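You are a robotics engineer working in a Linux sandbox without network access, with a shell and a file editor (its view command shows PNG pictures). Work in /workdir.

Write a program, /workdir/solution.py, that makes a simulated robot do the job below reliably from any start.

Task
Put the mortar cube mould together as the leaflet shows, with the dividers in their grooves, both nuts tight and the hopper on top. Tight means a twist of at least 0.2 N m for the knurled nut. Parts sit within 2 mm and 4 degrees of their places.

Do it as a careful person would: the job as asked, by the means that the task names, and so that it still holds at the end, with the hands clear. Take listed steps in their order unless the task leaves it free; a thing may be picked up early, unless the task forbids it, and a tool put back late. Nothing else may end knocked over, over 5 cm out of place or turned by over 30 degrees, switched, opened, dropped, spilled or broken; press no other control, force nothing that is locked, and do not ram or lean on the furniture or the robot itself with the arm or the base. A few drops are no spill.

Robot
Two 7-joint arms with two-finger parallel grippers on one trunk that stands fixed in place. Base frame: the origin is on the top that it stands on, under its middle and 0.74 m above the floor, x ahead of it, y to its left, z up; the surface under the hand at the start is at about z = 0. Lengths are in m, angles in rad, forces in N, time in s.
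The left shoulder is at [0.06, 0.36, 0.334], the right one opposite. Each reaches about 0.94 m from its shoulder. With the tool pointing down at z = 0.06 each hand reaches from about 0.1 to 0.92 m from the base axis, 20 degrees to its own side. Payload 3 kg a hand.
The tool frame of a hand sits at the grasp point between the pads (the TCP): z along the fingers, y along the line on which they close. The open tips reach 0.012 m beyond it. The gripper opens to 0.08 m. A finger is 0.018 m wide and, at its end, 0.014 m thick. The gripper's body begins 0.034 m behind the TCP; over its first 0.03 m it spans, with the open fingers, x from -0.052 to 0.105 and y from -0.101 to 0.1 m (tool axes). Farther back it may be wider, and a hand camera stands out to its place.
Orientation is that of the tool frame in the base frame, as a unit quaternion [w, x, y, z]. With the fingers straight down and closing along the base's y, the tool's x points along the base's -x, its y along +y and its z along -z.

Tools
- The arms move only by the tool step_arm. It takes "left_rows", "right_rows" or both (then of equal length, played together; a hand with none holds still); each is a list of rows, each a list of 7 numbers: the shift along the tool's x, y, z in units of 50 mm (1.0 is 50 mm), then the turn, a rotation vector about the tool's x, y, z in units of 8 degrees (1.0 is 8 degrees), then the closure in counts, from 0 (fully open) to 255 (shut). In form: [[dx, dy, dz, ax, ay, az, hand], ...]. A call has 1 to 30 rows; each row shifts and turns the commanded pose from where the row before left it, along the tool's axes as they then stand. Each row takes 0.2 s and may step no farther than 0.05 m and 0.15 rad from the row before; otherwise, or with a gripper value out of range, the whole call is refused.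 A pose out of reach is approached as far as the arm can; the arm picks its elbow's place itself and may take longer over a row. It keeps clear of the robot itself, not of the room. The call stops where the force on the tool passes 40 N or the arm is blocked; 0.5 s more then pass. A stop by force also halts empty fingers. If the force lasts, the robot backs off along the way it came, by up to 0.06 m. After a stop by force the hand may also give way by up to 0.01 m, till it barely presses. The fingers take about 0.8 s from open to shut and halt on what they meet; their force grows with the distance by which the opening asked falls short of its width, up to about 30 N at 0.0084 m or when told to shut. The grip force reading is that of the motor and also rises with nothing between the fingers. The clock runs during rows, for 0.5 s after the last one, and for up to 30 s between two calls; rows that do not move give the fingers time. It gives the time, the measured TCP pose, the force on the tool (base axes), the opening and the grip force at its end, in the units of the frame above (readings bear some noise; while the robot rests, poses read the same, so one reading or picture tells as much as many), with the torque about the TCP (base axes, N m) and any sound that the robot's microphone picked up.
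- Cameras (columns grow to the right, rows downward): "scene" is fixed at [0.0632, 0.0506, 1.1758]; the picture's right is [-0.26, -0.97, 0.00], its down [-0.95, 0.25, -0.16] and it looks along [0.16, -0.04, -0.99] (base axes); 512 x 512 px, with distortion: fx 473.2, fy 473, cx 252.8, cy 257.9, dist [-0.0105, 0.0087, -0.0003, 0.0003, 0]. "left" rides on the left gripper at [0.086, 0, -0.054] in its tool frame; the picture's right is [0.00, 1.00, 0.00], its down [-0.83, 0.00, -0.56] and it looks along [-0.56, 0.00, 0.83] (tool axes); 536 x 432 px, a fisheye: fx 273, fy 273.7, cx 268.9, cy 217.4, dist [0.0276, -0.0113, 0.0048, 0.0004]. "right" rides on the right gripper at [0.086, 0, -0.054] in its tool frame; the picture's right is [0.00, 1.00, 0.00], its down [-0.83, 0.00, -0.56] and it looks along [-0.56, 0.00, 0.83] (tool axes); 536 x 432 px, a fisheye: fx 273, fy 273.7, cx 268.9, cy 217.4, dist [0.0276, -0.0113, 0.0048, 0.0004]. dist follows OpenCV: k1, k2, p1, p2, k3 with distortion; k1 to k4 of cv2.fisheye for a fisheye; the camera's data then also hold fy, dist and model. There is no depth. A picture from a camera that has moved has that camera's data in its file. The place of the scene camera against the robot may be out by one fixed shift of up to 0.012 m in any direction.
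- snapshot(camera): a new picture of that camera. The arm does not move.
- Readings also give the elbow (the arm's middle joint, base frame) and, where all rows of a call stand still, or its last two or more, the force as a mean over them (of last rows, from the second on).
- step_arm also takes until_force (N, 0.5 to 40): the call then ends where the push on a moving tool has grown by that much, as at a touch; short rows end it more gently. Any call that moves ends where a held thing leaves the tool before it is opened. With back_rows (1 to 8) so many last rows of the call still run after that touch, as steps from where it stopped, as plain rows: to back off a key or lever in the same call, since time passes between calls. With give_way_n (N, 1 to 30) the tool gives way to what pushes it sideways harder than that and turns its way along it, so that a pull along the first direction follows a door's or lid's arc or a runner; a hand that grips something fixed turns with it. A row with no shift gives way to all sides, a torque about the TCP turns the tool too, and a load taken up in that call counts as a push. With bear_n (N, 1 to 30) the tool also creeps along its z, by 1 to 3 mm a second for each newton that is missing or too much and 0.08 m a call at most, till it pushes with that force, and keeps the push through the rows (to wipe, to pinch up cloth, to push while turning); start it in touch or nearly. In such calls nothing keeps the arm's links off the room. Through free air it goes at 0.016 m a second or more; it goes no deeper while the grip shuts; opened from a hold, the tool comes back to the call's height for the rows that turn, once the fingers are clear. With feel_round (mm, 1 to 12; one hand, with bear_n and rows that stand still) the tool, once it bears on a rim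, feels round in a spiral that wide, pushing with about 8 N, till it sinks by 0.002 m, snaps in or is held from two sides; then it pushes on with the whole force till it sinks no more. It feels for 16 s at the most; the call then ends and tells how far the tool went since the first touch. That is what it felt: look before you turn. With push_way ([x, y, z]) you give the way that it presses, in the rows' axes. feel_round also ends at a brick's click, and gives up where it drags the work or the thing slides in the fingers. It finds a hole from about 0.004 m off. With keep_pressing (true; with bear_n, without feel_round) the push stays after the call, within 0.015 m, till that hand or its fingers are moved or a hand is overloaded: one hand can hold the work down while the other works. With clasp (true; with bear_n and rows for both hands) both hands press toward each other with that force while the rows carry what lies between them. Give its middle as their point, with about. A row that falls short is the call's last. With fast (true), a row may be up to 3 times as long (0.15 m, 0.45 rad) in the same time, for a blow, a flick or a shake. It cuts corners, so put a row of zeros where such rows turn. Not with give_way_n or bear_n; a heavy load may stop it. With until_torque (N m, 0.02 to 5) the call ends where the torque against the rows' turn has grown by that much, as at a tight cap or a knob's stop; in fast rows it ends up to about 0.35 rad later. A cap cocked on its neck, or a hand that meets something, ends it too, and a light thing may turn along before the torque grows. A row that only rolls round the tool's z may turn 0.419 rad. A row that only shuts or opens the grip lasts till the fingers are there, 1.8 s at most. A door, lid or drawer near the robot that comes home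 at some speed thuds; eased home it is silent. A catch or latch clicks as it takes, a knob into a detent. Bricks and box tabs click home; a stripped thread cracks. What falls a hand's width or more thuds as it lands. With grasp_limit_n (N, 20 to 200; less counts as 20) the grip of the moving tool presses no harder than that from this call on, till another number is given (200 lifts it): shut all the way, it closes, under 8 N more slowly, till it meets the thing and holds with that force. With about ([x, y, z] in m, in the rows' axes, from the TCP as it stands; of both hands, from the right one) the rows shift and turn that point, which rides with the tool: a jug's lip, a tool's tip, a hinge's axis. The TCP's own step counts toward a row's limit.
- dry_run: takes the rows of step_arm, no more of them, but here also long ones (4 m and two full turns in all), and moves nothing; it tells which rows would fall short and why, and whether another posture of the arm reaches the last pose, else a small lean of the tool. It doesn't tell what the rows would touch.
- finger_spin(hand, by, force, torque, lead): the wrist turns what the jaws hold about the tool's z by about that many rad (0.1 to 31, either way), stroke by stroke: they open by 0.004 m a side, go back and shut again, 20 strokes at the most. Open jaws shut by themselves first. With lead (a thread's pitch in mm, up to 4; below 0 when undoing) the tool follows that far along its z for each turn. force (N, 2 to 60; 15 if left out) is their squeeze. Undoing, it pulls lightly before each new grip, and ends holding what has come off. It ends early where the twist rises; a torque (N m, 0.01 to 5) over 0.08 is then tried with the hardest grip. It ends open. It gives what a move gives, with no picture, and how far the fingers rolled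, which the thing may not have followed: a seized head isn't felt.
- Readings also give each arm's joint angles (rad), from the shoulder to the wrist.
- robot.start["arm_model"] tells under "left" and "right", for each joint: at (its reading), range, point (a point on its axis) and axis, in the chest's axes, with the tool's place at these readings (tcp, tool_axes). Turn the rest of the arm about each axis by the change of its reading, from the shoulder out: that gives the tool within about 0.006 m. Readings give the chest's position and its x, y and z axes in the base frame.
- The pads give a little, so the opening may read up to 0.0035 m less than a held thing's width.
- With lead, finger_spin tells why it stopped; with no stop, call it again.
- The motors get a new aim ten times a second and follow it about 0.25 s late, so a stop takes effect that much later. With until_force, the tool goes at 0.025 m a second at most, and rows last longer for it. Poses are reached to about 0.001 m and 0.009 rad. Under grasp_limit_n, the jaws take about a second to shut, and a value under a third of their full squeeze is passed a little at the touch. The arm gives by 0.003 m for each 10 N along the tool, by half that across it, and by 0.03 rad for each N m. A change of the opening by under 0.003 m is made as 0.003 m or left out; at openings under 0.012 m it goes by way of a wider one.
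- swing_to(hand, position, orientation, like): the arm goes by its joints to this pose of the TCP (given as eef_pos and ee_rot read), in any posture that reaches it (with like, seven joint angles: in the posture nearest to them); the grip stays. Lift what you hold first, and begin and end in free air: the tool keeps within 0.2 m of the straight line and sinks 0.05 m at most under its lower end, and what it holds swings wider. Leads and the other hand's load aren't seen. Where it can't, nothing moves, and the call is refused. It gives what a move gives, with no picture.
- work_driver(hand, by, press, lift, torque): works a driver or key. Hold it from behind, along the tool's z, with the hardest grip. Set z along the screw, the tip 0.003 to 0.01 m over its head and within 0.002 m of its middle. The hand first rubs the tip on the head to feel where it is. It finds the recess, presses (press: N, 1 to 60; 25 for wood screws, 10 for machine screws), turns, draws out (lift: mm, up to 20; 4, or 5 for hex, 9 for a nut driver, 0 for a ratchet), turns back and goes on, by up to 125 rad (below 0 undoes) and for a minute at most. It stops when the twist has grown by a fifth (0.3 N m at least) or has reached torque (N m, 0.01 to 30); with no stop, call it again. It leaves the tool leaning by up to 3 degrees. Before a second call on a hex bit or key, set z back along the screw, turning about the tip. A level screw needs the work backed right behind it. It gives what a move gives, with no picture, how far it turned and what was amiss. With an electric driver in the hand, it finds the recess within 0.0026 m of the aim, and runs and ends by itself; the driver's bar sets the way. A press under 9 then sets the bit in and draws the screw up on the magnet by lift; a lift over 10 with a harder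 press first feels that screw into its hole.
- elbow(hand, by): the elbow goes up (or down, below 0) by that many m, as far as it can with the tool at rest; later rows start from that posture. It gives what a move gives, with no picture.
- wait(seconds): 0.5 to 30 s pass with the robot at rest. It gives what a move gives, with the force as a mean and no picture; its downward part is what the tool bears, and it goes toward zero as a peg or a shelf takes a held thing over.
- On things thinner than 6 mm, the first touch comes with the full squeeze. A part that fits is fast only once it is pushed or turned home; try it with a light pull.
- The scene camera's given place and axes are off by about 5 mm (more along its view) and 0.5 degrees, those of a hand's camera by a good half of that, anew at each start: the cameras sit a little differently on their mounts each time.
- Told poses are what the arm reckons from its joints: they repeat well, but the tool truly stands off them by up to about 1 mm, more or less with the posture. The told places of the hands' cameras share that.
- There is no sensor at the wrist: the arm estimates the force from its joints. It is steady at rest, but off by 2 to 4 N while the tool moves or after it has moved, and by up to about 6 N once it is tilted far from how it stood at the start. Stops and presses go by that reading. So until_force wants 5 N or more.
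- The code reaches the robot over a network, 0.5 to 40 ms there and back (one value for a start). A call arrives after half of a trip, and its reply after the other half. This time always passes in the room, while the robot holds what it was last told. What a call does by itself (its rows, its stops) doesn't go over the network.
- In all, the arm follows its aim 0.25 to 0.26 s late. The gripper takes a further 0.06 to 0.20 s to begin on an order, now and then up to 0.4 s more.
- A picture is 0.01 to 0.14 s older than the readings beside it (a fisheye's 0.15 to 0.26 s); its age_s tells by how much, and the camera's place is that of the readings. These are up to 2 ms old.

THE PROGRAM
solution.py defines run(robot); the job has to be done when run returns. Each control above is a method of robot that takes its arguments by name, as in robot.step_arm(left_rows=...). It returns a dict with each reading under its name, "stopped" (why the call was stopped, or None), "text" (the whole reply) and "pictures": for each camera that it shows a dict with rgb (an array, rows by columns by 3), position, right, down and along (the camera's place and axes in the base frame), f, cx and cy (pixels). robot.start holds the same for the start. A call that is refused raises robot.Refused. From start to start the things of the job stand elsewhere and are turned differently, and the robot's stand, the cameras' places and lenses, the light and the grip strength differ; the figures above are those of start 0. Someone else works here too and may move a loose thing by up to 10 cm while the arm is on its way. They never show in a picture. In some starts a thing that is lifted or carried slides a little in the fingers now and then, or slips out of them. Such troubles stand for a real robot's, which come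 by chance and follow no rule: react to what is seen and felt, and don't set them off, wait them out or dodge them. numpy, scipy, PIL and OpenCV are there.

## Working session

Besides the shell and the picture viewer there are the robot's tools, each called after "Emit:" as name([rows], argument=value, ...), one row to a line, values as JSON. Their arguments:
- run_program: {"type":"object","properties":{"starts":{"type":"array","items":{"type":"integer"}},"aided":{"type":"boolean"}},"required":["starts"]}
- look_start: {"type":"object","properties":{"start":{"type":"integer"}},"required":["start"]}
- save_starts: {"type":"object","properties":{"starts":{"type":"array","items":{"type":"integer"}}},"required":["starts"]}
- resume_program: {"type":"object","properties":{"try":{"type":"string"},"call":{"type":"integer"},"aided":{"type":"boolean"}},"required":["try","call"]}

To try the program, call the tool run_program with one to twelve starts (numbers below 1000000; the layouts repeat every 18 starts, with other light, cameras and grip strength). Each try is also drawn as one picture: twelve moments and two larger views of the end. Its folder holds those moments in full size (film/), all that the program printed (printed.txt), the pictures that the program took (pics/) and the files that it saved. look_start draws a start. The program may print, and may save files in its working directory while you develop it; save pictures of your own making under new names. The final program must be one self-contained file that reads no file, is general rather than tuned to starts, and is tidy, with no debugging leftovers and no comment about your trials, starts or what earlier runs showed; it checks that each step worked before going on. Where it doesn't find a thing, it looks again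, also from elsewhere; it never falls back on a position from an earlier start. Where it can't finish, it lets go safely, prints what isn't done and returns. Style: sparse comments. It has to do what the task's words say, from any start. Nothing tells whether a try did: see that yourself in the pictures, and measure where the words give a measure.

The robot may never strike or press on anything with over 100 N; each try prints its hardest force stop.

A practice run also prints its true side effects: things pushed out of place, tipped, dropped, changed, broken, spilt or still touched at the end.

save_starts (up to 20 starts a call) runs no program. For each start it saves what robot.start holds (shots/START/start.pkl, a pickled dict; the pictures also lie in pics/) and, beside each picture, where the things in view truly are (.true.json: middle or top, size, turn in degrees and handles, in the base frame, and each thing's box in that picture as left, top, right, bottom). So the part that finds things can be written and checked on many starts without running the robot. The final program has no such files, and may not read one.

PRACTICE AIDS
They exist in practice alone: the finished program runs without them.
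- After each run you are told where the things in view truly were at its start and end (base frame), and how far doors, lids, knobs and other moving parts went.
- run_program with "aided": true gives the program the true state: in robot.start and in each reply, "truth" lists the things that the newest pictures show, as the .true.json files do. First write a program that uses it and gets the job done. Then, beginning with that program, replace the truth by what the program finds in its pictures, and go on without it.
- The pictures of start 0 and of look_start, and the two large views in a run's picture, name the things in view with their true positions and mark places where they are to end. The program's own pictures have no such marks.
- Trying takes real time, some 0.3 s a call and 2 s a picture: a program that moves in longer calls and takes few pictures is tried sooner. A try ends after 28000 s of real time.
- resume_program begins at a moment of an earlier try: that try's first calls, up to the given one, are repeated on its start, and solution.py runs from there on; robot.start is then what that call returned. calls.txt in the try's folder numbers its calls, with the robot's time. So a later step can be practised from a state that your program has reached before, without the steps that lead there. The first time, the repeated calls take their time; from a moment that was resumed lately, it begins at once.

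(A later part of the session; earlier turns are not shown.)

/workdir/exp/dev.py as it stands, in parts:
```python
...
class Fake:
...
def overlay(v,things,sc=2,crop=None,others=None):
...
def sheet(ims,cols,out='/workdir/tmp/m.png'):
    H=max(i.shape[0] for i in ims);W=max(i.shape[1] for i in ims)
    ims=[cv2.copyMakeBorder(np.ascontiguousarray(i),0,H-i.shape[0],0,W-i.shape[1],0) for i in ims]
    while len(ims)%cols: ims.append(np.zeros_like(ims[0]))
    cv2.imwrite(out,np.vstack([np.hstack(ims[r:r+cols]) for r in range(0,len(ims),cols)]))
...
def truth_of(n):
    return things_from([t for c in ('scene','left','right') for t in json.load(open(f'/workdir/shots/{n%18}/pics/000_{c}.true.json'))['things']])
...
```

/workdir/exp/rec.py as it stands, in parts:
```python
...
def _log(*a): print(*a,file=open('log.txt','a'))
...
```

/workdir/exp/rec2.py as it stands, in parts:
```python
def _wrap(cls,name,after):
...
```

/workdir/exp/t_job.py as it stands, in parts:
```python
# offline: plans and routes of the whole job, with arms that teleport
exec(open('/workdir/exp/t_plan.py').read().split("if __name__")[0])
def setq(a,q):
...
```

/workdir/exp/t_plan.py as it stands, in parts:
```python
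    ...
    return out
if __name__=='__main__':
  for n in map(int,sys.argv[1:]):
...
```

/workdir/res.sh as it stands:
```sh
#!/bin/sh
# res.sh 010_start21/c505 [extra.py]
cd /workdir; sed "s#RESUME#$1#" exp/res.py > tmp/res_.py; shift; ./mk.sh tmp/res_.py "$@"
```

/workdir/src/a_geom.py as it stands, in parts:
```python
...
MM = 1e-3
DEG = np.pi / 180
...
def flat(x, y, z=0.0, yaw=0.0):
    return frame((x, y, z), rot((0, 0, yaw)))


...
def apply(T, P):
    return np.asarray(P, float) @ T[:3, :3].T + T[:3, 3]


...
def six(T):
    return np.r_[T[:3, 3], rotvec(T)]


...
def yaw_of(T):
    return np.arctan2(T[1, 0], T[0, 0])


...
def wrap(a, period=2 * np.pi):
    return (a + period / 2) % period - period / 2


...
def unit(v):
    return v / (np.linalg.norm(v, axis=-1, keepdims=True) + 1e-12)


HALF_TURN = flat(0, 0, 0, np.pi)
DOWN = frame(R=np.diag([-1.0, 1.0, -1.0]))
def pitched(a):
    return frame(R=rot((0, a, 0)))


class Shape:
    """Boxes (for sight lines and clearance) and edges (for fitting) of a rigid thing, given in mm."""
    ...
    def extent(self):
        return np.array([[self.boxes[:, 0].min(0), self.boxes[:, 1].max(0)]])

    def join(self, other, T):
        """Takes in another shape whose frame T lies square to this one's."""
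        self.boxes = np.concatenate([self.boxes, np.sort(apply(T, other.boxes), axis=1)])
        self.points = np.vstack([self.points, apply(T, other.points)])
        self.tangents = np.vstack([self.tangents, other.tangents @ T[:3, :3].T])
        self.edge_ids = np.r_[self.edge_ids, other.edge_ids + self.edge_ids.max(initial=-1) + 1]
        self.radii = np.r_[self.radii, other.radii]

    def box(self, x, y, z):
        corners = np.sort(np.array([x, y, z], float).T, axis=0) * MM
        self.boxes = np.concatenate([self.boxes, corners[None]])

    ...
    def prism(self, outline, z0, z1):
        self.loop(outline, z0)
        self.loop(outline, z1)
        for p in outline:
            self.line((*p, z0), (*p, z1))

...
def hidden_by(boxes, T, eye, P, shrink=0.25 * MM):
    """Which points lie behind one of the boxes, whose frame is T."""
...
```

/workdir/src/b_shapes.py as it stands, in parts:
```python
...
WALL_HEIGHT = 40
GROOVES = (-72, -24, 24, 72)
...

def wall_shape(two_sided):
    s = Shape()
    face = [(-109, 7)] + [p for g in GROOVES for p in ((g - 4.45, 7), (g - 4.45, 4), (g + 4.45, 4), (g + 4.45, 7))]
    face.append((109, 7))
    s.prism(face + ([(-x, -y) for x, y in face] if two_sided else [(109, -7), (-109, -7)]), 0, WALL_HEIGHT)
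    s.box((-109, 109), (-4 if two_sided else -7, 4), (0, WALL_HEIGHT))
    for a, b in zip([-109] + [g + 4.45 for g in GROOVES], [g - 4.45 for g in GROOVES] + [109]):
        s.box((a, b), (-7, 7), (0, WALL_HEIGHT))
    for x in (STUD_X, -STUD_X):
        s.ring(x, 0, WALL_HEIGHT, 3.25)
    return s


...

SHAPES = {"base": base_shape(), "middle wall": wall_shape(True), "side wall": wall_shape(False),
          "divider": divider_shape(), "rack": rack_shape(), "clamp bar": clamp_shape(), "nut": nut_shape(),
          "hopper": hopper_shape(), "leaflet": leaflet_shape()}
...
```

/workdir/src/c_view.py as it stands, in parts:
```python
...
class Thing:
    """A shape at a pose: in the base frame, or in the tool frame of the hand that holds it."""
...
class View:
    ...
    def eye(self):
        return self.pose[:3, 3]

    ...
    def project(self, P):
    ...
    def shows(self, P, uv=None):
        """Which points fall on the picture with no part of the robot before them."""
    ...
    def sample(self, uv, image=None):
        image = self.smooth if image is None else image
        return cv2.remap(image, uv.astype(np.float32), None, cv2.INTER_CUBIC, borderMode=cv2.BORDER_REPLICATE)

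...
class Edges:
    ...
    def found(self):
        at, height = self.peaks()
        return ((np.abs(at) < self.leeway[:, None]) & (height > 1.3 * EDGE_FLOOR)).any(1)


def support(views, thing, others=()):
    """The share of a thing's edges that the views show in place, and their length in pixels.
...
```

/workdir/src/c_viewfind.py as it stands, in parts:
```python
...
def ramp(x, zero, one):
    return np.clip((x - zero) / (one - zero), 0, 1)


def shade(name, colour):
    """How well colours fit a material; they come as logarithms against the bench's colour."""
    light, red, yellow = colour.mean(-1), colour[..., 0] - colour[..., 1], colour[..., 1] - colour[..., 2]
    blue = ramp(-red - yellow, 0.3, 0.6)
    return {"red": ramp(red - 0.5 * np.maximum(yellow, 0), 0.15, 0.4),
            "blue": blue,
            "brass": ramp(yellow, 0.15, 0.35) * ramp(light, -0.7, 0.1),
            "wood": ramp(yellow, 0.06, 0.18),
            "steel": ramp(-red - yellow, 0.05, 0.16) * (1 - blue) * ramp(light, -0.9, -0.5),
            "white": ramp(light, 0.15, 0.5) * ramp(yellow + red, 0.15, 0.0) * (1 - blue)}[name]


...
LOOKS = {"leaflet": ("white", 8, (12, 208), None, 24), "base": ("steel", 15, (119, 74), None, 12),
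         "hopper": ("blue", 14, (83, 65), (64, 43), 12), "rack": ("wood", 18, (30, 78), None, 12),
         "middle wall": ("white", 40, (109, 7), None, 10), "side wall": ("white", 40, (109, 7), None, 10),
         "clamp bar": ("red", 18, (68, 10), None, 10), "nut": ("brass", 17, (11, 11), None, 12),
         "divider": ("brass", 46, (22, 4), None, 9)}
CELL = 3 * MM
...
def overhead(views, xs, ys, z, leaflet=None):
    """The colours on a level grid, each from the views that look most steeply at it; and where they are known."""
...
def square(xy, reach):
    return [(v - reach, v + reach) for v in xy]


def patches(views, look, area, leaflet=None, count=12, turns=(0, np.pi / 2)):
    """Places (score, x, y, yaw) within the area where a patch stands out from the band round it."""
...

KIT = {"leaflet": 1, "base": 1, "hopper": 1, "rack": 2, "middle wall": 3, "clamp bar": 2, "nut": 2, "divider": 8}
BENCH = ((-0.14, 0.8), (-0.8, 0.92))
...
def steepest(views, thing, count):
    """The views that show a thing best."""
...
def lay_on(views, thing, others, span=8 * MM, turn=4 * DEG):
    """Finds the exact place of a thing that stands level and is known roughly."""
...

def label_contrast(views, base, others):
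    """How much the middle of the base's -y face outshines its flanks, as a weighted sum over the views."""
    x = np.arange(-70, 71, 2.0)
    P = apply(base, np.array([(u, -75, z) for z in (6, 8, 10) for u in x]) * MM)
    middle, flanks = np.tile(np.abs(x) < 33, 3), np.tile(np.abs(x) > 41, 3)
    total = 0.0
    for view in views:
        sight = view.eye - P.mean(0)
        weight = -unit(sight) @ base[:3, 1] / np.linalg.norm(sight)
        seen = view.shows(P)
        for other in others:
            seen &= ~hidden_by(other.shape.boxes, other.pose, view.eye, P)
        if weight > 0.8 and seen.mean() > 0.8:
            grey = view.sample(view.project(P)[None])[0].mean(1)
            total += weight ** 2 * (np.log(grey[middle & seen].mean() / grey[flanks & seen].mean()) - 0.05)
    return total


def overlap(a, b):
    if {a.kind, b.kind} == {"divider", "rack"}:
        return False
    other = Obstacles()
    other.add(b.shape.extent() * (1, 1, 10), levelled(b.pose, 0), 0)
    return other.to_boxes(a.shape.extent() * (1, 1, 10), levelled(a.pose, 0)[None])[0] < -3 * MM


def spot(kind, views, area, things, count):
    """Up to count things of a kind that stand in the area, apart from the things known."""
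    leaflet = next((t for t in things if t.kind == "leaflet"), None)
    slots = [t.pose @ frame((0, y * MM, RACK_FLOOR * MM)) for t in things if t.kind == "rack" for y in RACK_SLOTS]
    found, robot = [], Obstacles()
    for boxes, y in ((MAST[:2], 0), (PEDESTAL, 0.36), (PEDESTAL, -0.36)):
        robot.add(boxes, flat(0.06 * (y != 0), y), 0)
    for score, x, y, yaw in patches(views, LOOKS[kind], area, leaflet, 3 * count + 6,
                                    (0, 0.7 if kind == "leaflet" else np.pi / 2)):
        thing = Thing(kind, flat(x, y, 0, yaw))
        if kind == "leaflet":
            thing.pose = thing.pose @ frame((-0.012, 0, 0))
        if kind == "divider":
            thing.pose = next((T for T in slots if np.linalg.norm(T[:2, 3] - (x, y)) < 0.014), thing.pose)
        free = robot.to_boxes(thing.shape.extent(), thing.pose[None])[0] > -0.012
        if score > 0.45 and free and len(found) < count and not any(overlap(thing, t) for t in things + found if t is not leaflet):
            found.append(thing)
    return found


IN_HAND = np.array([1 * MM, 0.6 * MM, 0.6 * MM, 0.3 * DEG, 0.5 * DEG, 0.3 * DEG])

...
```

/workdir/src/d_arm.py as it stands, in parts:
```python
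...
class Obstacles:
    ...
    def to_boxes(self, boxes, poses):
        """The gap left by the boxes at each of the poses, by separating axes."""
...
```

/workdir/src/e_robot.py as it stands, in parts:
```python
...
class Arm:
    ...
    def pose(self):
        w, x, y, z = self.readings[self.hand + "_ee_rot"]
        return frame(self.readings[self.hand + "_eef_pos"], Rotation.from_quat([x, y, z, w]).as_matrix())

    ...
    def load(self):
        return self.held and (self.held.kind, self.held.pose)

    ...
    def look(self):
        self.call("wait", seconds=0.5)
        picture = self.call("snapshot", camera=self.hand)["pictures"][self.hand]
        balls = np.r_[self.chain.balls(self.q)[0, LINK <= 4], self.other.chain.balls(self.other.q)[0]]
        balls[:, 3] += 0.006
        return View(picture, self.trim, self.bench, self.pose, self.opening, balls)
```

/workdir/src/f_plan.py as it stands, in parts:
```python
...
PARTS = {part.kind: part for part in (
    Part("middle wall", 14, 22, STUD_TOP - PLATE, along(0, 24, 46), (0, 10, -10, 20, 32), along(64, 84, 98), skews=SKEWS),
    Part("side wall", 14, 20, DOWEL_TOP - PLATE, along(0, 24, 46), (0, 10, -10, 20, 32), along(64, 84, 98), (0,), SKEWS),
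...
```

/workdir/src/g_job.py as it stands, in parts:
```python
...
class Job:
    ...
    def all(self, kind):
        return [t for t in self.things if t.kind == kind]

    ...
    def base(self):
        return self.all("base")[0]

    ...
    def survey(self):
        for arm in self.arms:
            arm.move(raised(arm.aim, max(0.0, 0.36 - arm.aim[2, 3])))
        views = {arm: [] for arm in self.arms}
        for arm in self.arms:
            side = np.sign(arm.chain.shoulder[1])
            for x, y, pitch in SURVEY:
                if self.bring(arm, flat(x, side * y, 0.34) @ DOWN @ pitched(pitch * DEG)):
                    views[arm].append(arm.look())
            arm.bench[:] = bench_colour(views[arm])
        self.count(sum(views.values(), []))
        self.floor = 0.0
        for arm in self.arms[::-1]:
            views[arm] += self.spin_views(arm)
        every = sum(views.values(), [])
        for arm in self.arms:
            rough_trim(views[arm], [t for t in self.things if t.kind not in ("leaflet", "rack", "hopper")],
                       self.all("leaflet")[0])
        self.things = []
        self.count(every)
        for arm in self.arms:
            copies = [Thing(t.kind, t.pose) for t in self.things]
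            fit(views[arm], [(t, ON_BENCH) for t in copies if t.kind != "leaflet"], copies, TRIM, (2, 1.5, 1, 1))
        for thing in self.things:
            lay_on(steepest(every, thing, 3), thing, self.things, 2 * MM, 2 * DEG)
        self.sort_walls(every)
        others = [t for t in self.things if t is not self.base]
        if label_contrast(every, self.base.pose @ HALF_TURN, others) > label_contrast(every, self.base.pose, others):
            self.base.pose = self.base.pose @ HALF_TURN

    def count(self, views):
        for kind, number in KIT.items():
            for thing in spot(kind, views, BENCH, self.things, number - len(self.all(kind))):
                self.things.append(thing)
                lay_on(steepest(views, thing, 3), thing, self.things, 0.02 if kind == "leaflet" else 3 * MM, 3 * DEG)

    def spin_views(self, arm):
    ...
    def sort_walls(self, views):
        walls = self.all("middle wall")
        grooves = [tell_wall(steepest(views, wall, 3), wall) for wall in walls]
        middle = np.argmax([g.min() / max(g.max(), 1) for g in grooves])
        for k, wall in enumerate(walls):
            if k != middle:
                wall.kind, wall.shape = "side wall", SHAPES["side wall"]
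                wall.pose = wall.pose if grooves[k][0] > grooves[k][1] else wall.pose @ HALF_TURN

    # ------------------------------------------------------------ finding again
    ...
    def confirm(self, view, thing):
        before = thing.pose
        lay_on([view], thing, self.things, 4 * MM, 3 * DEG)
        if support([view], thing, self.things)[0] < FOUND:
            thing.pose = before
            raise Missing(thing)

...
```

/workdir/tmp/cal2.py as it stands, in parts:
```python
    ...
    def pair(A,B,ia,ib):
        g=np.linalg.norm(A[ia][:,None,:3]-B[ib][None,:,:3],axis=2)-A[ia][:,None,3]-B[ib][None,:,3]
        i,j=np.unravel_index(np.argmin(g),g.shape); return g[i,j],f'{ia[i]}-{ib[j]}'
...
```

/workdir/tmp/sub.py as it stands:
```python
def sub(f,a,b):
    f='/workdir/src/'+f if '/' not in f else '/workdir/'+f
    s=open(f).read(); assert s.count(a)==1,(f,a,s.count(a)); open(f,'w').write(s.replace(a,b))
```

```bash
cd /workdir && cat > exp/t_survey.py <<'E'
# replays the survey on saved pictures: t_survey.py 010_start21 ...
exec(open('/workdir/exp/t_plan.py').read().split("if __name__")[0])
def replay(run,first=8,count=16):
    n=int(run.split('start')[1]); job=Job(Fake(n)); arms={a.hand:a for a in job.arms}
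    vs=[load(f,arms) for f in sorted(glob.glob(f'/workdir/runs/{run}/s[0-9]*.pkl'))[:count]]
    return n,job,vs
def compare(n,things):
    T=truth_of(n); out=[]
    for u in T:
        c=[t for t in things if t.kind==u.kind and np.hypot(*(u.xy-t.xy))<.01]
        if not c: out.append(f'MISSED {u.kind} {u.xy}')
        elif u.kind!='nut' and abs(wrap(yaw_of(c[0].pose)-yaw_of(u.pose),np.pi*(2 if u.kind=='base' else 1)))>.05: out.append(f'YAW {u.kind} {u.xy}')
    return len(things),out
E
cat > tmp/d1.py <<'E'
exec(open('/workdir/exp/t_survey.py').read())
for run,kind,xy in (('010_start21','nut',(.613,.275)),('010_start34','middle wall',(.579,.444))):
    n,job,vs=replay(run); tr,ts=pickle.load(open(f'/workdir/runs/{run}/survey.pkl','rb'))
    for a in job.arms: a.trim[:],a.bench[:]=tr[a.hand]
    things=[Thing(k,p) for k,p,*_ in ts]; leaf=things[0]; print(compare(n,things),six(leaf.pose))
    print(np.array(patches(vs,LOOKS[kind],BENCH,leaf,12)))
    print(np.array(patches(vs,LOOKS[kind],square(xy,.02),None,2)))
    xs,ys=np.arange(-.1,.85,.003),np.arange(-.8,.9,.003)
    c,k=overhead(vs,xs,ys,LOOKS[kind][1]*MM,leaf); im=np.clip(np.exp(c)*110,0,255)*k[...,None]
    ims=globals().setdefault('ims',[]); ims.append(im.astype(np.uint8).transpose(1,0,2)[::-1,::-1,::-1]); ims.append(np.repeat((shade(LOOKS[kind][0],c)*k*255).astype(np.uint8).T[::-1,::-1,None],3,2))
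sheet([cv2.resize(i,None,fx=1.5,fy=1.5) for i in ims],2)
E
OMP_NUM_THREADS=1 python tmp/d1.py
```

```text
(19, ['MISSED nut [0.61 0.28]']) [ 0.57  0.01  0.    0.   -0.   -0.14]
[[ 0.79  0.49  0.46 -1.26]
 [ 0.46  0.36  0.37 -1.26]
 [ 0.42  0.34  0.37 -0.63]
 [ 0.39  0.36  0.33 -1.26]
 [ 0.38  0.36  0.28  0.  ]
 [ 0.36  0.61  0.27  1.26]
 [ 0.35  0.33  0.33  0.  ]
 [ 0.34  0.32 -0.19  0.63]
 [ 0.32  0.31 -0.28  0.  ]
 [ 0.32  0.29 -0.28  0.  ]
 [ 0.31  0.33  0.28  0.  ]
 [ 0.29  0.29 -0.24  1.26]]
[[0.38 0.61 0.27 1.26]]
(19, ['MISSED side wall [0.58 0.44]']) [ 0.58 -0.02  0.   -0.   -0.   -0.24]
[[ 0.81  0.17 -0.12 -1.47]
 [ 0.79  0.17  0.08  0.13]
 [ 0.61  0.21  0.09  0.13]
 [ 0.41  0.02  0.27 -0.19]
 [ 0.41  0.    0.27 -0.19]
 [ 0.41  0.03  0.27 -0.19]
 [ 0.41 -0.01  0.28 -0.19]
 [ 0.41  0.05  0.27 -0.19]
 [ 0.39  0.59  0.07  1.35]
 [ 0.39  0.16 -0.02 -1.47]
 [ 0.37  0.01  0.45  0.13]
 [ 0.37 -0.01  0.45  0.13]]
[[ 0.36  0.57  0.45 -0.19]]
```

View /workdir/tmp/m.png

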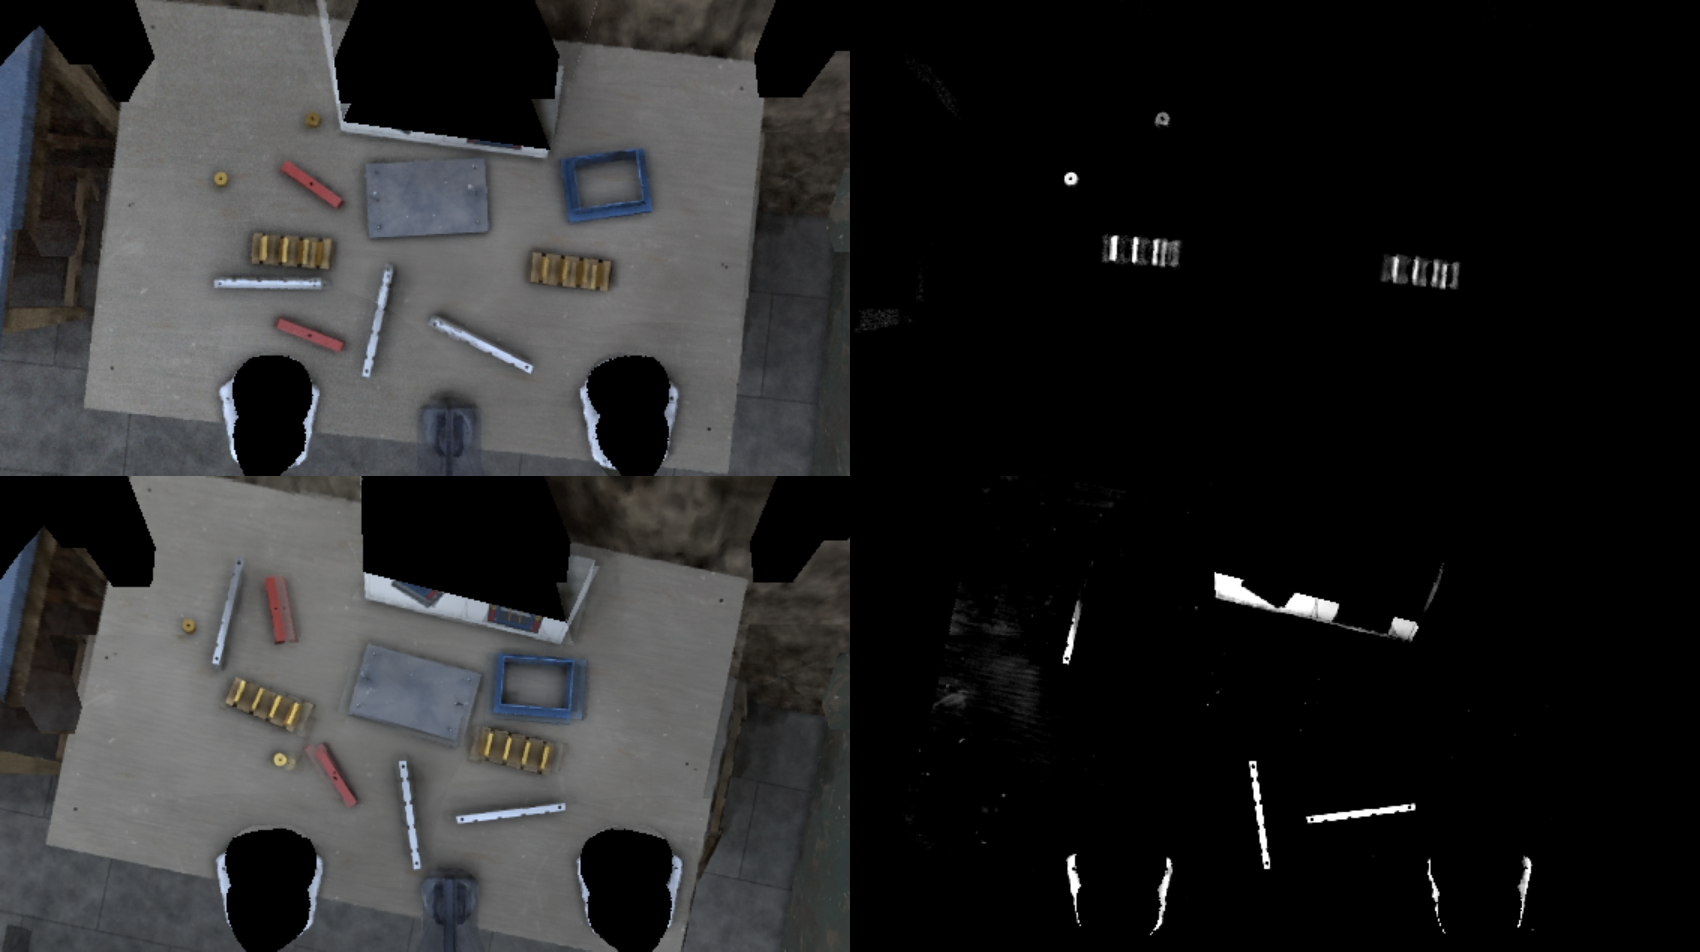

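```bash
cd /workdir && cat > tmp/ed1.py <<'E'
exec(open('tmp/sub.py').read())
sub('c_viewfind.py','''    return {"red": ramp(red - 0.5 * np.maximum(yellow, 0), 0.15, 0.4),
            "blue": blue,
            "brass": ramp(yellow, 0.15, 0.35) * ramp(light, -0.7, 0.1),
            "wood": ramp(yellow, 0.06, 0.18),
            "steel": ramp(-red - yellow, 0.05, 0.16) * (1 - blue) * ramp(light, -0.9, -0.5),
            "white": ramp(light, 0.15, 0.5) * ramp(yellow + red, 0.15, 0.0) * (1 - blue)}[name]
''','''    steel = ramp(-red - yellow, 0.05, 0.16) * (1 - blue) * ramp(light, -0.9, -0.5)
    white = ramp(light, 0.15, 0.5) * ramp(yellow + red, 0.15, 0.0) * (1 - blue)
    brass = ramp(yellow, 0.15, 0.35) * ramp(red - yellow, 0.1, -0.1)
    return {"red": ramp(red - 0.5 * np.maximum(yellow, 0), 0.15, 0.4), "blue": blue, "wood": ramp(yellow, 0.06, 0.18),
            "brass": brass, "bright brass": brass * ramp(light, -0.7, 0.1),
            "steel": steel, "white": white, "bright steel": np.maximum(white, steel * ramp(light, -0.6, 0.1))}[name]
''')
sub('c_viewfind.py','''"middle wall": ("white", 40, (109, 7), None, 10), "side wall": ("white", 40, (109, 7), None, 10),''','''"middle wall": ("bright steel", 40, (109, 7), None, 10), "side wall": ("bright steel", 40, (109, 7), None, 10),''')
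sub('c_viewfind.py','''"divider": ("brass", 46''','''"divider": ("bright brass", 46''')
s=open('src/c_viewfind.py').read()
a=s.index("        free = robot.to_boxes(thing"); b=s.index("IN_HAND =")
s=s[:a]+'''        known = things + [t for _, t in found]
        if robot.to_boxes(thing.shape.extent(), thing.pose[None])[0] < -0.012 or any(overlap(thing, t) for t in known):
            continue
        best = steepest(views, thing, 3)
        lay_on(best, thing, known, 0.02 if kind == "leaflet" else 4 * MM, 3 * DEG)
        share = support(best, thing, known)[0]
        DEBUG.append((kind, score, share, thing))
        if score + share > 0.85:
            found.append((score + share, thing))
        if sum(worth > 1.2 for worth, _ in found) == count:
            break
    return [thing for _, thing in sorted(found, key=lambda pair: -pair[0])[:count]]
DEBUG = []

'''+s[b:]
open('src/c_viewfind.py','w').write(s)
sub('c_viewfind.py','''    if {a.kind, b.kind} == {"divider", "rack"}:''','''    if {a.kind, b.kind} == {"divider", "rack"} or b.kind == "leaflet" != a.kind:''')
sub('g_job.py','''            for thing in spot(kind, views, BENCH, self.things, number - len(self.all(kind))):
                self.things.append(thing)
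                lay_on(steepest(views, thing, 3), thing, self.things, 0.02 if kind == "leaflet" else 3 * MM, 3 * DEG)
''','''            if len(self.all(kind)) < number:
                self.things += spot(kind, views, BENCH, self.things, number - len(self.all(kind)))
''')
E
python tmp/ed1.py
cat >> exp/t_survey.py <<'E'
def survey(run):
    n,job,vs=replay(run); views={a:[v for v in vs if v.hand==a.hand] for a in job.arms}; high={a:[v for v in views[a] if v.eye[2]>.33] for a in views}
    it={a:iter(high[a]) for a in views}; t0=time.time()
    for a in job.arms: a.move=lambda *x,**k:None; a.look=lambda a=a:next(it[a])
    left={a:len(high[a]) for a in views}
    def bring(a,T): left[a]-=1; return left[a]>=0
    job.bring=bring; job.spin_views=lambda a:(DEBUG.clear(),globals().__setitem__('FIRST',len(job.things)),[v for v in views[a] if v.eye[2]<=.33])[2]
    job.glances=lambda *a,**k:iter(()); job.glance=lambda *a,**k:None
    job.survey(); T=truth_of(n); print(run,'first',FIRST,compare(n,job.things),f'{time.time()-t0:.0f}s')
    line=''
    for k in KIT:
        c=[(s,h,t in job.things) for kk,s,h,t in DEBUG if kk==k]
        line+=f' {k[:4]}:'+','.join(f'{s*100:.0f}/{h*100:.0f}'+('' if ok else 'x') for s,h,ok in c)
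    print('   ',line,flush=True)
    pickle.dump(({a.hand:(a.trim,a.bench) for a in job.arms},[(t.kind,t.pose) for t in job.things]),open(f'/workdir/tmp/new{n%18}.pkl','wb'))
if __name__=='__main__':
    for r in sys.argv[1:]: survey(r)
E
sed -i "1,2s#^exec.*#exec(open('/workdir/exp/t_plan.py').read().split('if __na'+'me__')[0])#" exp/t_survey.py
export OMP_NUM_THREADS=1; (python exp/t_survey.py 010_start18 010_start19 010_start21 010_start22 010_start23 010_start26 009_start5 009_start12 > tmp/o1.txt 2>&1 &); python exp/t_survey.py 010_start33 010_start34 009_start14 009_start16 013_start13 013_start14 013_start17 013_start9 > tmp/o2.txt 2>&1; sleep 20; cat tmp/o1.txt tmp/o2.txt
```

```text
010_start18 first 20 (20, ['YAW base [0.36 0.01]']) 16s
     leaf:74/70 base:89/92 hopp:86/75 rack:87/75,83/79 midd:89/57,89/70,83/86 clam:91/89,85/84 nut:91/74,89/61 divi:82/76,77/84,77/91,72/84,67/78,64/84,64/80,63/55
010_start19 first 20 (20, []) 13s
     leaf:74/51 base:94/59 hopp:81/89 rack:88/73,86/77 midd:88/72,84/70,80/70 clam:90/71,89/89 nut:92/76,87/69 divi:88/81,86/78,84/85,83/73,82/82,82/81,76/69,73/89
010_start21 first 20 (20, []) 13s
     leaf:61/59 base:89/55 hopp:80/86 rack:91/67,89/78 midd:88/59,87/73,83/62 clam:89/80,80/75 nut:90/85,89/75 divi:83/76,83/88,82/82,80/89,78/93,77/87,74/92,72/91
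010_start22 first 20 (20, []) 12s
     leaf:74/46 base:94/64 hopp:83/86 rack:90/80,89/74 midd:90/73,88/82,86/54 clam:86/98,85/82 nut:90/84,90/80 divi:75/89,71/90,70/95,69/93,65/94,65/84,62/92,62/75
010_start23 first 20 (20, []) 13s
     leaf:71/54 base:93/70 hopp:86/91 rack:89/74,86/75 midd:90/82,88/64,83/38 clam:82/75,82/97 nut:93/84,90/75 divi:80/87,77/89,77/75,76/89,75/79,74/84,69/88,66/93
010_start33 first 20 (20, ['YAW base [0.42 0.22]']) 16s
     leaf:73/48 base:92/62 hopp:81/59 rack:91/65,91/70 midd:88/76,87/74,82/63 clam:91/41,85/96 nut:93/71,91/79 divi:79/85,78/82,75/85,74/95,74/89,74/85,69/85,68/68
010_start34 first 20 (20, []) 13s
     leaf:73/54 base:92/48 hopp:82/94 rack:89/74,88/54 midd:88/73,85/81,76/45 clam:89/71,82/63 nut:90/77,89/69 divi:79/59,78/59,78/97,77/98,76/90,76/74,70/33,69/70,32/21x
009_start14 first 20 (20, []) 13s
     leaf:78/62 base:91/58 hopp:87/83 rack:93/61,90/73 midd:88/68,86/33,84/26,68/22x clam:89/61,84/95 nut:90/71,88/66 divi:84/87,82/84,82/85,80/63,80/70,79/80,78/85,76/79
009_start16 first 20 (20, []) 13s
     leaf:64/45,43/15x,43/11x base:91/65 hopp:81/75 rack:89/70,86/75 midd:88/76,85/70,75/37 clam:87/77,85/77 nut:89/78,88/73 divi:81/70,79/81,77/94,75/100,74/72,72/93,70/68,70/83
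Traceback (most recent call last):
  File "/workdir/exp/t_survey.py", line 30, in <module>
    for r in sys.argv[1:]: survey(r)
                           ~~~~~~^^^
  File "/workdir/exp/t_survey.py", line 22, in survey
    job.survey(); T=truth_of(n); print(run,'first',FIRST,compare(n,job.things),f'{time.time()-t0:.0f}s')
    ~~~~~~~~~~^^
  File "src/g_job.py", line 60, in survey
    arm.bench[:] = bench_colour(views[arm])
                   ~~~~~~~~~~~~^^^^^^^^^^^^
  File "src/c_viewfind.py", line 102, in bench_colour
    return np.median(np.concatenate([view.rgb[uv[:, 1], uv[:, 0]] for view, uv in zip(views, seen)]), 0)
                     ~~~~~~~~~~~~~~^^^^^^^^^^^^^^^^^^^^^^^^^^^^^^^^^^^^^^^^^^^^^^^^^^^^^^^^^^^^^^^^^
ValueError: need at least one array to concatenate
```

```bash
cd /workdir && cat tmp/o1.txt | tail -6; cat > tmp/d1.py <<'E'
exec(open('/workdir/exp/t_survey.py').read().split("if __na"+"me__")[0])
ims=[]
for run in '010_start18 010_start33 010_start19 010_start21 010_start22 010_start23 010_start26 010_start34 009_start5 009_start12 009_start14 009_start16'.split():
    n,job,vs=replay(run)
    if not os.path.exists(f'/workdir/tmp/new{n%18}.pkl'): continue
    tr,ts=pickle.load(open(f'/workdir/runs/{run}/survey.pkl','rb')) if os.path.exists(f'/workdir/runs/{run}/survey.pkl') else pickle.load(open(f'/workdir/tmp/new{n%18}.pkl','rb'))
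    for a in job.arms: a.trim[:],a.bench[:]=tr[a.hand]
    things=[Thing(k,p) for k,p,*_ in ts]; B=things[1]; T=[t for t in truth_of(n) if t.kind=='base'][0]
    P=B.pose if abs(wrap(yaw_of(B.pose)-yaw_of(T.pose)))<1 else B.pose@HALF_TURN
    o=[t for t in things if t is not B]
    print(run,round(yaw_of(P)/DEG),label_contrast(vs,P,o),label_contrast(vs,P@HALF_TURN,o))
    if len(ims)<6:
        row=[]
        for Q in (P,P@HALF_TURN):
            w=lambda v:-unit(v.eye-Q[:3,3]+.075*Q[:3,1])@Q[:3,1]/np.linalg.norm(v.eye-Q[:3,3])*v.shows(apply(Q,[(x,-.075,.008) for x in np.linspace(-.1,.1,9)])).mean()
            for v in sorted(vs,key=lambda v:-w(v))[:3]:
                x,z=np.meshgrid(np.arange(-125,125,.5),np.arange(30,-15,-.5)); G=apply(Q,np.stack([x,0*x-75,z],-1)*MM)
                row.append(cv2.putText(np.clip(v.sample(v.project(G),v.rgb)*1.4,0,255).astype(np.uint8)[...,::-1].copy(),f'{run[-7:]} {w(v):.1f}',(2,12),0,.45,(0,255,0)))
        ims.append(np.vstack(row))
sheet(ims,3)
E
OMP_NUM_THREADS=1 python tmp/d1.py
```

```text
010_start22 first 20 (20, []) 12s
     leaf:74/46 base:94/64 hopp:83/86 rack:90/80,89/74 midd:90/73,88/82,86/54 clam:86/98,85/82 nut:90/84,90/80 divi:75/89,71/90,70/95,69/93,65/94,65/84,62/92,62/75
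010_start23 first 20 (20, []) 13s
     leaf:71/54 base:93/70 hopp:86/91 rack:89/74,86/75 midd:90/82,88/64,83/38 clam:82/75,82/97 nut:93/84,90/75 divi:80/87,77/89,77/75,76/89,75/79,74/84,69/88,66/93
010_start26 first 18 (20, []) 16s
     leaf:67/50 base:93/50 hopp:88/90 rack:91/83,85/60 midd:90/52,89/69,83/85 clam:89/91,89/81 nut:90/69,89/71 divi:71/97,70/98,70/88,68/85,67/91,65/85,64/77,63/87
010_start18 -97 -0.2962793069148605 0.0
010_start33 -103 -0.2950602561262148 0.0
010_start19 95 0.0 -0.3493187641215326
010_start21 93 0.0 -0.09394326026216926
010_start22 150 0.0 -0.5689626070596329
010_start23 101 0.0 -0.41435571367519997
010_start26 55 0.0 -0.5069221365948045
010_start34 -106 0.3141518036460063 0.0
009_start5 101 0.0 -0.4439790458281967
009_start14 -107 0.4056991873218617 0.0
009_start16 -106 0.5467991000181707 0.0
```

View /workdir/tmp/m.png

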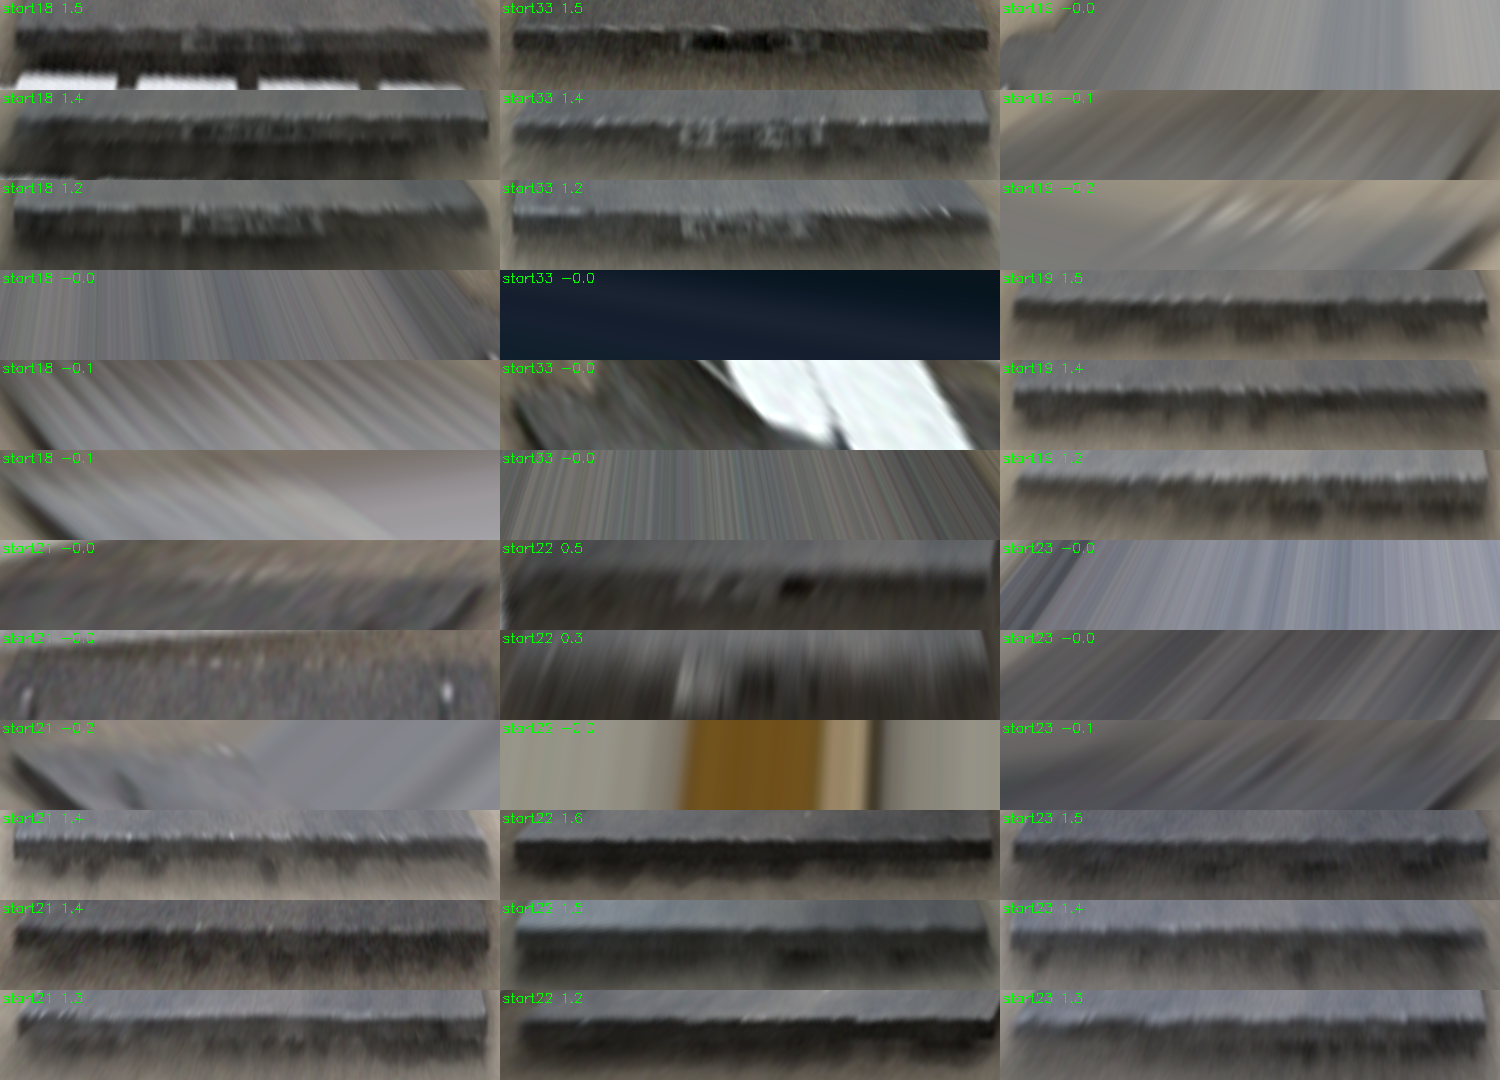

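```bash
cd /workdir && cat > tmp/ed1.py <<'E'
exec(open('tmp/sub.py').read())
sub('b_shapes.py','''def wall_shape(two_sided):
    s = Shape()
    face = [(-109, 7)] + [p for g in GROOVES for p in ((g - 4.45, 7), (g - 4.45, 4), (g + 4.45, 4), (g + 4.45, 7))]
    face.append((109, 7))
    s.prism(face + ([(-x, -y) for x, y in face] if two_sided else [(109, -7), (-109, -7)]), 0, WALL_HEIGHT)
    s.box((-109, 109), (-4 if two_sided else -7, 4), (0, WALL_HEIGHT))
''','''def wall_shape(grooved):
    """A wall with grooves in none of its faces, in the +y one or in both."""
    s = Shape()
    grooves = [p for g in GROOVES for p in ((g - 4.45, 7), (g - 4.45, 4), (g + 4.45, 4), (g + 4.45, 7))]
    front, back = ([(-109, 7), *grooves * (grooved > k), (109, 7)] for k in range(2))
    s.prism(front + [(-x, -y) for x, y in back], 0, WALL_HEIGHT)
    s.box((-109, 109), (-4 if grooved > 1 else -7, 4 if grooved else 7), (0, WALL_HEIGHT))
''')
sub('b_shapes.py','''"middle wall": wall_shape(True), "side wall": wall_shape(False),''','''"wall": wall_shape(0), "side wall": wall_shape(1), "middle wall": wall_shape(2),''')
sub('c_viewfind.py','''"middle wall": ("bright steel", 40, (109, 7), None, 10), "side wall": ("bright steel", 40, (109, 7), None, 10),''','''"wall": ("bright steel", 40, (109, 7), None, 10),''')
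sub('c_viewfind.py','''"middle wall": 3,''','''"wall": 3,''')
sub('g_job.py','''        walls = self.all("middle wall")
''','''        walls = self.all("wall")
''')
sub('g_job.py','''            if k != middle:
                wall.kind, wall.shape = "side wall", SHAPES["side wall"]
                wall.pose = wall.pose if grooves[k][0] > grooves[k][1] else wall.pose @ HALF_TURN
''','''            wall.kind = "middle wall" if k == middle else "side wall"
            wall.shape = SHAPES[wall.kind]
            wall.pose = wall.pose if grooves[k][0] > grooves[k][1] else wall.pose @ HALF_TURN
        self.grooves = grooves

    def find_label(self):
        """Turns the base's frame so that the label is on its -y face."""
        faces = sorted((self.base.pose, self.base.pose @ HALF_TURN), key=lambda T: -T[:2, 1] @ T[:2, 3])
        arms = sorted(self.arms, key=lambda arm: np.linalg.norm(arm.chain.shoulder[:2] - self.base.xy))
        for face, (pitch, y), turn, arm in itertools.product(faces, ((-20, -0.09), (0, -0.07)), (90, 120, 60), arms):
            if self.bring(arm, face @ flat(0, y, 0.12, turn * DEG) @ DOWN @ pitched(pitch * DEG)):
                view = arm.look()
                self.confirm(view, self.base)
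                face = self.base.pose if face[:2, 0] @ self.base.pose[:2, 0] > 0 else self.base.pose @ HALF_TURN
                self.label = contrast = label_contrast(view, face, [t for t in self.things if t is not self.base])
                if contrast is not None:
                    self.base.pose = face if contrast > 2 else face @ HALF_TURN
                    return
''')
sub('g_job.py','''        others = [t for t in self.things if t is not self.base]
        if label_contrast(every, self.base.pose @ HALF_TURN, others) > label_contrast(every, self.base.pose, others):
            self.base.pose = self.base.pose @ HALF_TURN
''','''        self.find_label()
''')
s=open('src/c_viewfind.py').read()
a=s.index("def label_contrast"); b=s.index("def overlap")
s=s[:a]+'''def label_contrast(view, base, others):
    """How much more patterned the middle of the base's -y face is than its flanks; None if it is hidden."""
    x = np.arange(-85, 86, 1.0)
    P = apply(base, np.array([(u, -75, z) for z in (6, 8, 10) for u in x]) * MM)
    seen = view.shows(P)
    for other in others:
        seen &= ~hidden_by(other.shape.boxes, other.pose, view.eye, P)
    grey = view.sample(view.project(P).reshape(3, -1, 2)).mean(2)
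    pattern = np.abs(cv2.blur(grey, (2, 1)) - cv2.blur(grey, (9, 1))).ravel()
    middle, flanks = np.tile(np.abs(x) < 33, 3) & seen, np.tile(np.abs(x) > 43, 3) & seen
    return np.median(pattern[middle]) / np.median(pattern[flanks]) if min(middle.sum(), flanks.sum()) > 100 else None


'''+s[b:]
open('src/c_viewfind.py','w').write(s)
E
python tmp/ed1.py
sed -i 's/    job.glances=/    job.find_label=lambda:None; job.glances=/; s/    print(.   .,line,flush=True)/    print("   ",line,np.array(job.grooves).round().tolist(),flush=True)/' exp/t_survey.py
cat >> exp/rec2.py <<'E'
_wrap(Job,'find_label',lambda job,r,dt:_log('## label',r,getattr(job,'label','-'),'base yaw %.0f'%(yaw_of(job.base.pose)/DEG),'grooves',np.array(job.grooves).round().tolist()))
E
export OMP_NUM_THREADS=1; (python exp/t_survey.py 010_start18 010_start19 010_start21 010_start22 010_start23 010_start26  > tmp/o1.txt 2>&1 &); python exp/t_survey.py 010_start33 010_start34 009_start14 009_start16 009_start5 009_start12 > tmp/o2.txt 2>&1; sleep 10; cat tmp/o1.txt tmp/o2.txt | sed 's/leaf.*wall/wall/; s/clam.*\[\[/[[/'
```

```text
010_start18 first 20 (20, ['YAW base [0.36 0.01]']) 17s
     wall:89/84,89/68,83/68 [[-1.0, 107.0], [36.0, -1.0], [101.0, 103.0]]
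010_start19 first 20 (20, ['YAW base [0.35 0.  ]']) 17s
     wall:89/76,84/78,81/64 [[71.0, 0.0], [2.0, 82.0], [103.0, 106.0]]
010_start21 first 20 (20, ['YAW base [0.46 0.05]']) 18s
     wall:87/63,86/71,83/69 [[82.0, 101.0], [78.0, 2.0], [-1.0, 71.0]]
010_start22 first 20 (20, ['YAW base [0.3  0.29]']) 18s
     wall:90/81,88/77,86/76 [[1.0, 38.0], [71.0, 63.0], [1.0, 75.0]]
010_start23 first 20 (20, ['YAW base [0.36 0.03]']) 18s
     wall:91/74,88/63,84/49 [[0.0, 99.0], [96.0, 94.0], [0.0, 54.0]]
010_start26 first 18 (20, []) 17s
     wall:90/82,89/83,83/87 [[1.0, 71.0], [2.0, 76.0], [100.0, 93.0]]
010_start33 first 20 (20, ['YAW base [0.42 0.22]']) 18s
     wall:88/73,87/86,83/69 [[1.0, 89.0], [81.0, 91.0], [61.0, 0.0]]
010_start34 first 20 (20, ['YAW base [0.42 0.07]']) 17s
     wall:88/66,85/90,76/78 [[-0.0, 67.0], [89.0, 89.0], [30.0, 2.0]]
009_start14 first 20 (20, ['YAW base [0.4  0.06]']) 17s
     wall:88/59,86/74,84/25,68/23x [[61.0, 3.0], [80.0, 97.0], [-1.0, 62.0]]
009_start16 first 20 (20, ['YAW base [0.42 0.07]']) 17s
     wall:88/70,85/71,75/84 [[49.0, 2.0], [83.0, 85.0], [1.0, 59.0]]
009_start5 first 20 (20, ['YAW base [0.36 0.03]']) 17s
     wall:91/92,86/62,84/85 [[-1.0, 117.0], [-3.0, 66.0], [100.0, 96.0]]
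009_start12 first 20 (20, []) 17s
     wall:88/90,86/75,85/84 [[1.0, 82.0], [1.0, 69.0], [106.0, 106.0]]
```

```bash
cd /workdir && cat > tmp/d1.py <<'E'
exec(open('/workdir/exp/t_survey.py').read().split("if __na"+"me__")[0])
survey('009_start14'); n,job,vs=replay('009_start14')
tr,ts=pickle.load(open(f'/workdir/tmp/new14.pkl','rb'))
for a in job.arms: a.trim[:],a.bench[:]=tr[a.hand]
things=[Thing(k,p) for k,p in ts]
for k,s,h,t in DEBUG:
    if k=='wall': print(s,h,_ if 0 else six(t.pose))
print([(t.kind,six(t.pose)) for t in truth_of(14) if 'wall' in t.kind])
w=[t for t in things if 'wall' in t.kind]; w=min(w,key=lambda t:support(steepest(vs,t,3),t,things)[0])
ims=[]
for v in steepest(vs,w,3):
    c=v.project(w.pose[None,:3,3])[0]; ims.append(overlay(v,[w],3,(max(0,c[0]-100),max(0,c[1]-100),c[0]+100,c[1]+100),things))
sheet(ims,3)
E
OMP_NUM_THREADS=1 python tmp/d1.py | tail -6
```

```text
     leaf:78/64 base:91/59 hopp:87/83 rack:93/61,90/73 wall:88/59,86/74,84/25,68/23x clam:89/60,84/95 nut:90/70,89/64 divi:84/88,82/81,81/85,80/63,80/70,79/80,78/85,76/78 [[61.0, 3.0], [80.0, 97.0], [-1.0, 62.0]]
0.8823367953300476 0.5948816415577131 [ 0.25  0.12  0.    0.   -0.   -1.72]
0.862481951713562 0.7352021735349688 [0.09 0.08 0.   0.   0.   1.39]
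0.8439924716949463 0.24736137325928567 [ 0.48  0.49  0.   -0.    0.   -3.04]
0.6828312873840332 0.22990897152043077 [ 0.68  0.23  0.   -0.   -0.    0.19]
[('middle wall', array([ 0.25,  0.12,  0.  , -0.  , -0.  , -1.73])), ('side wall', array([ 0.48,  0.49,  0.  , -0.  , -0.  , -3.04])), ('side wall', array([0.09, 0.08, 0.  , 0.  , 0.  , 1.38]))]
```

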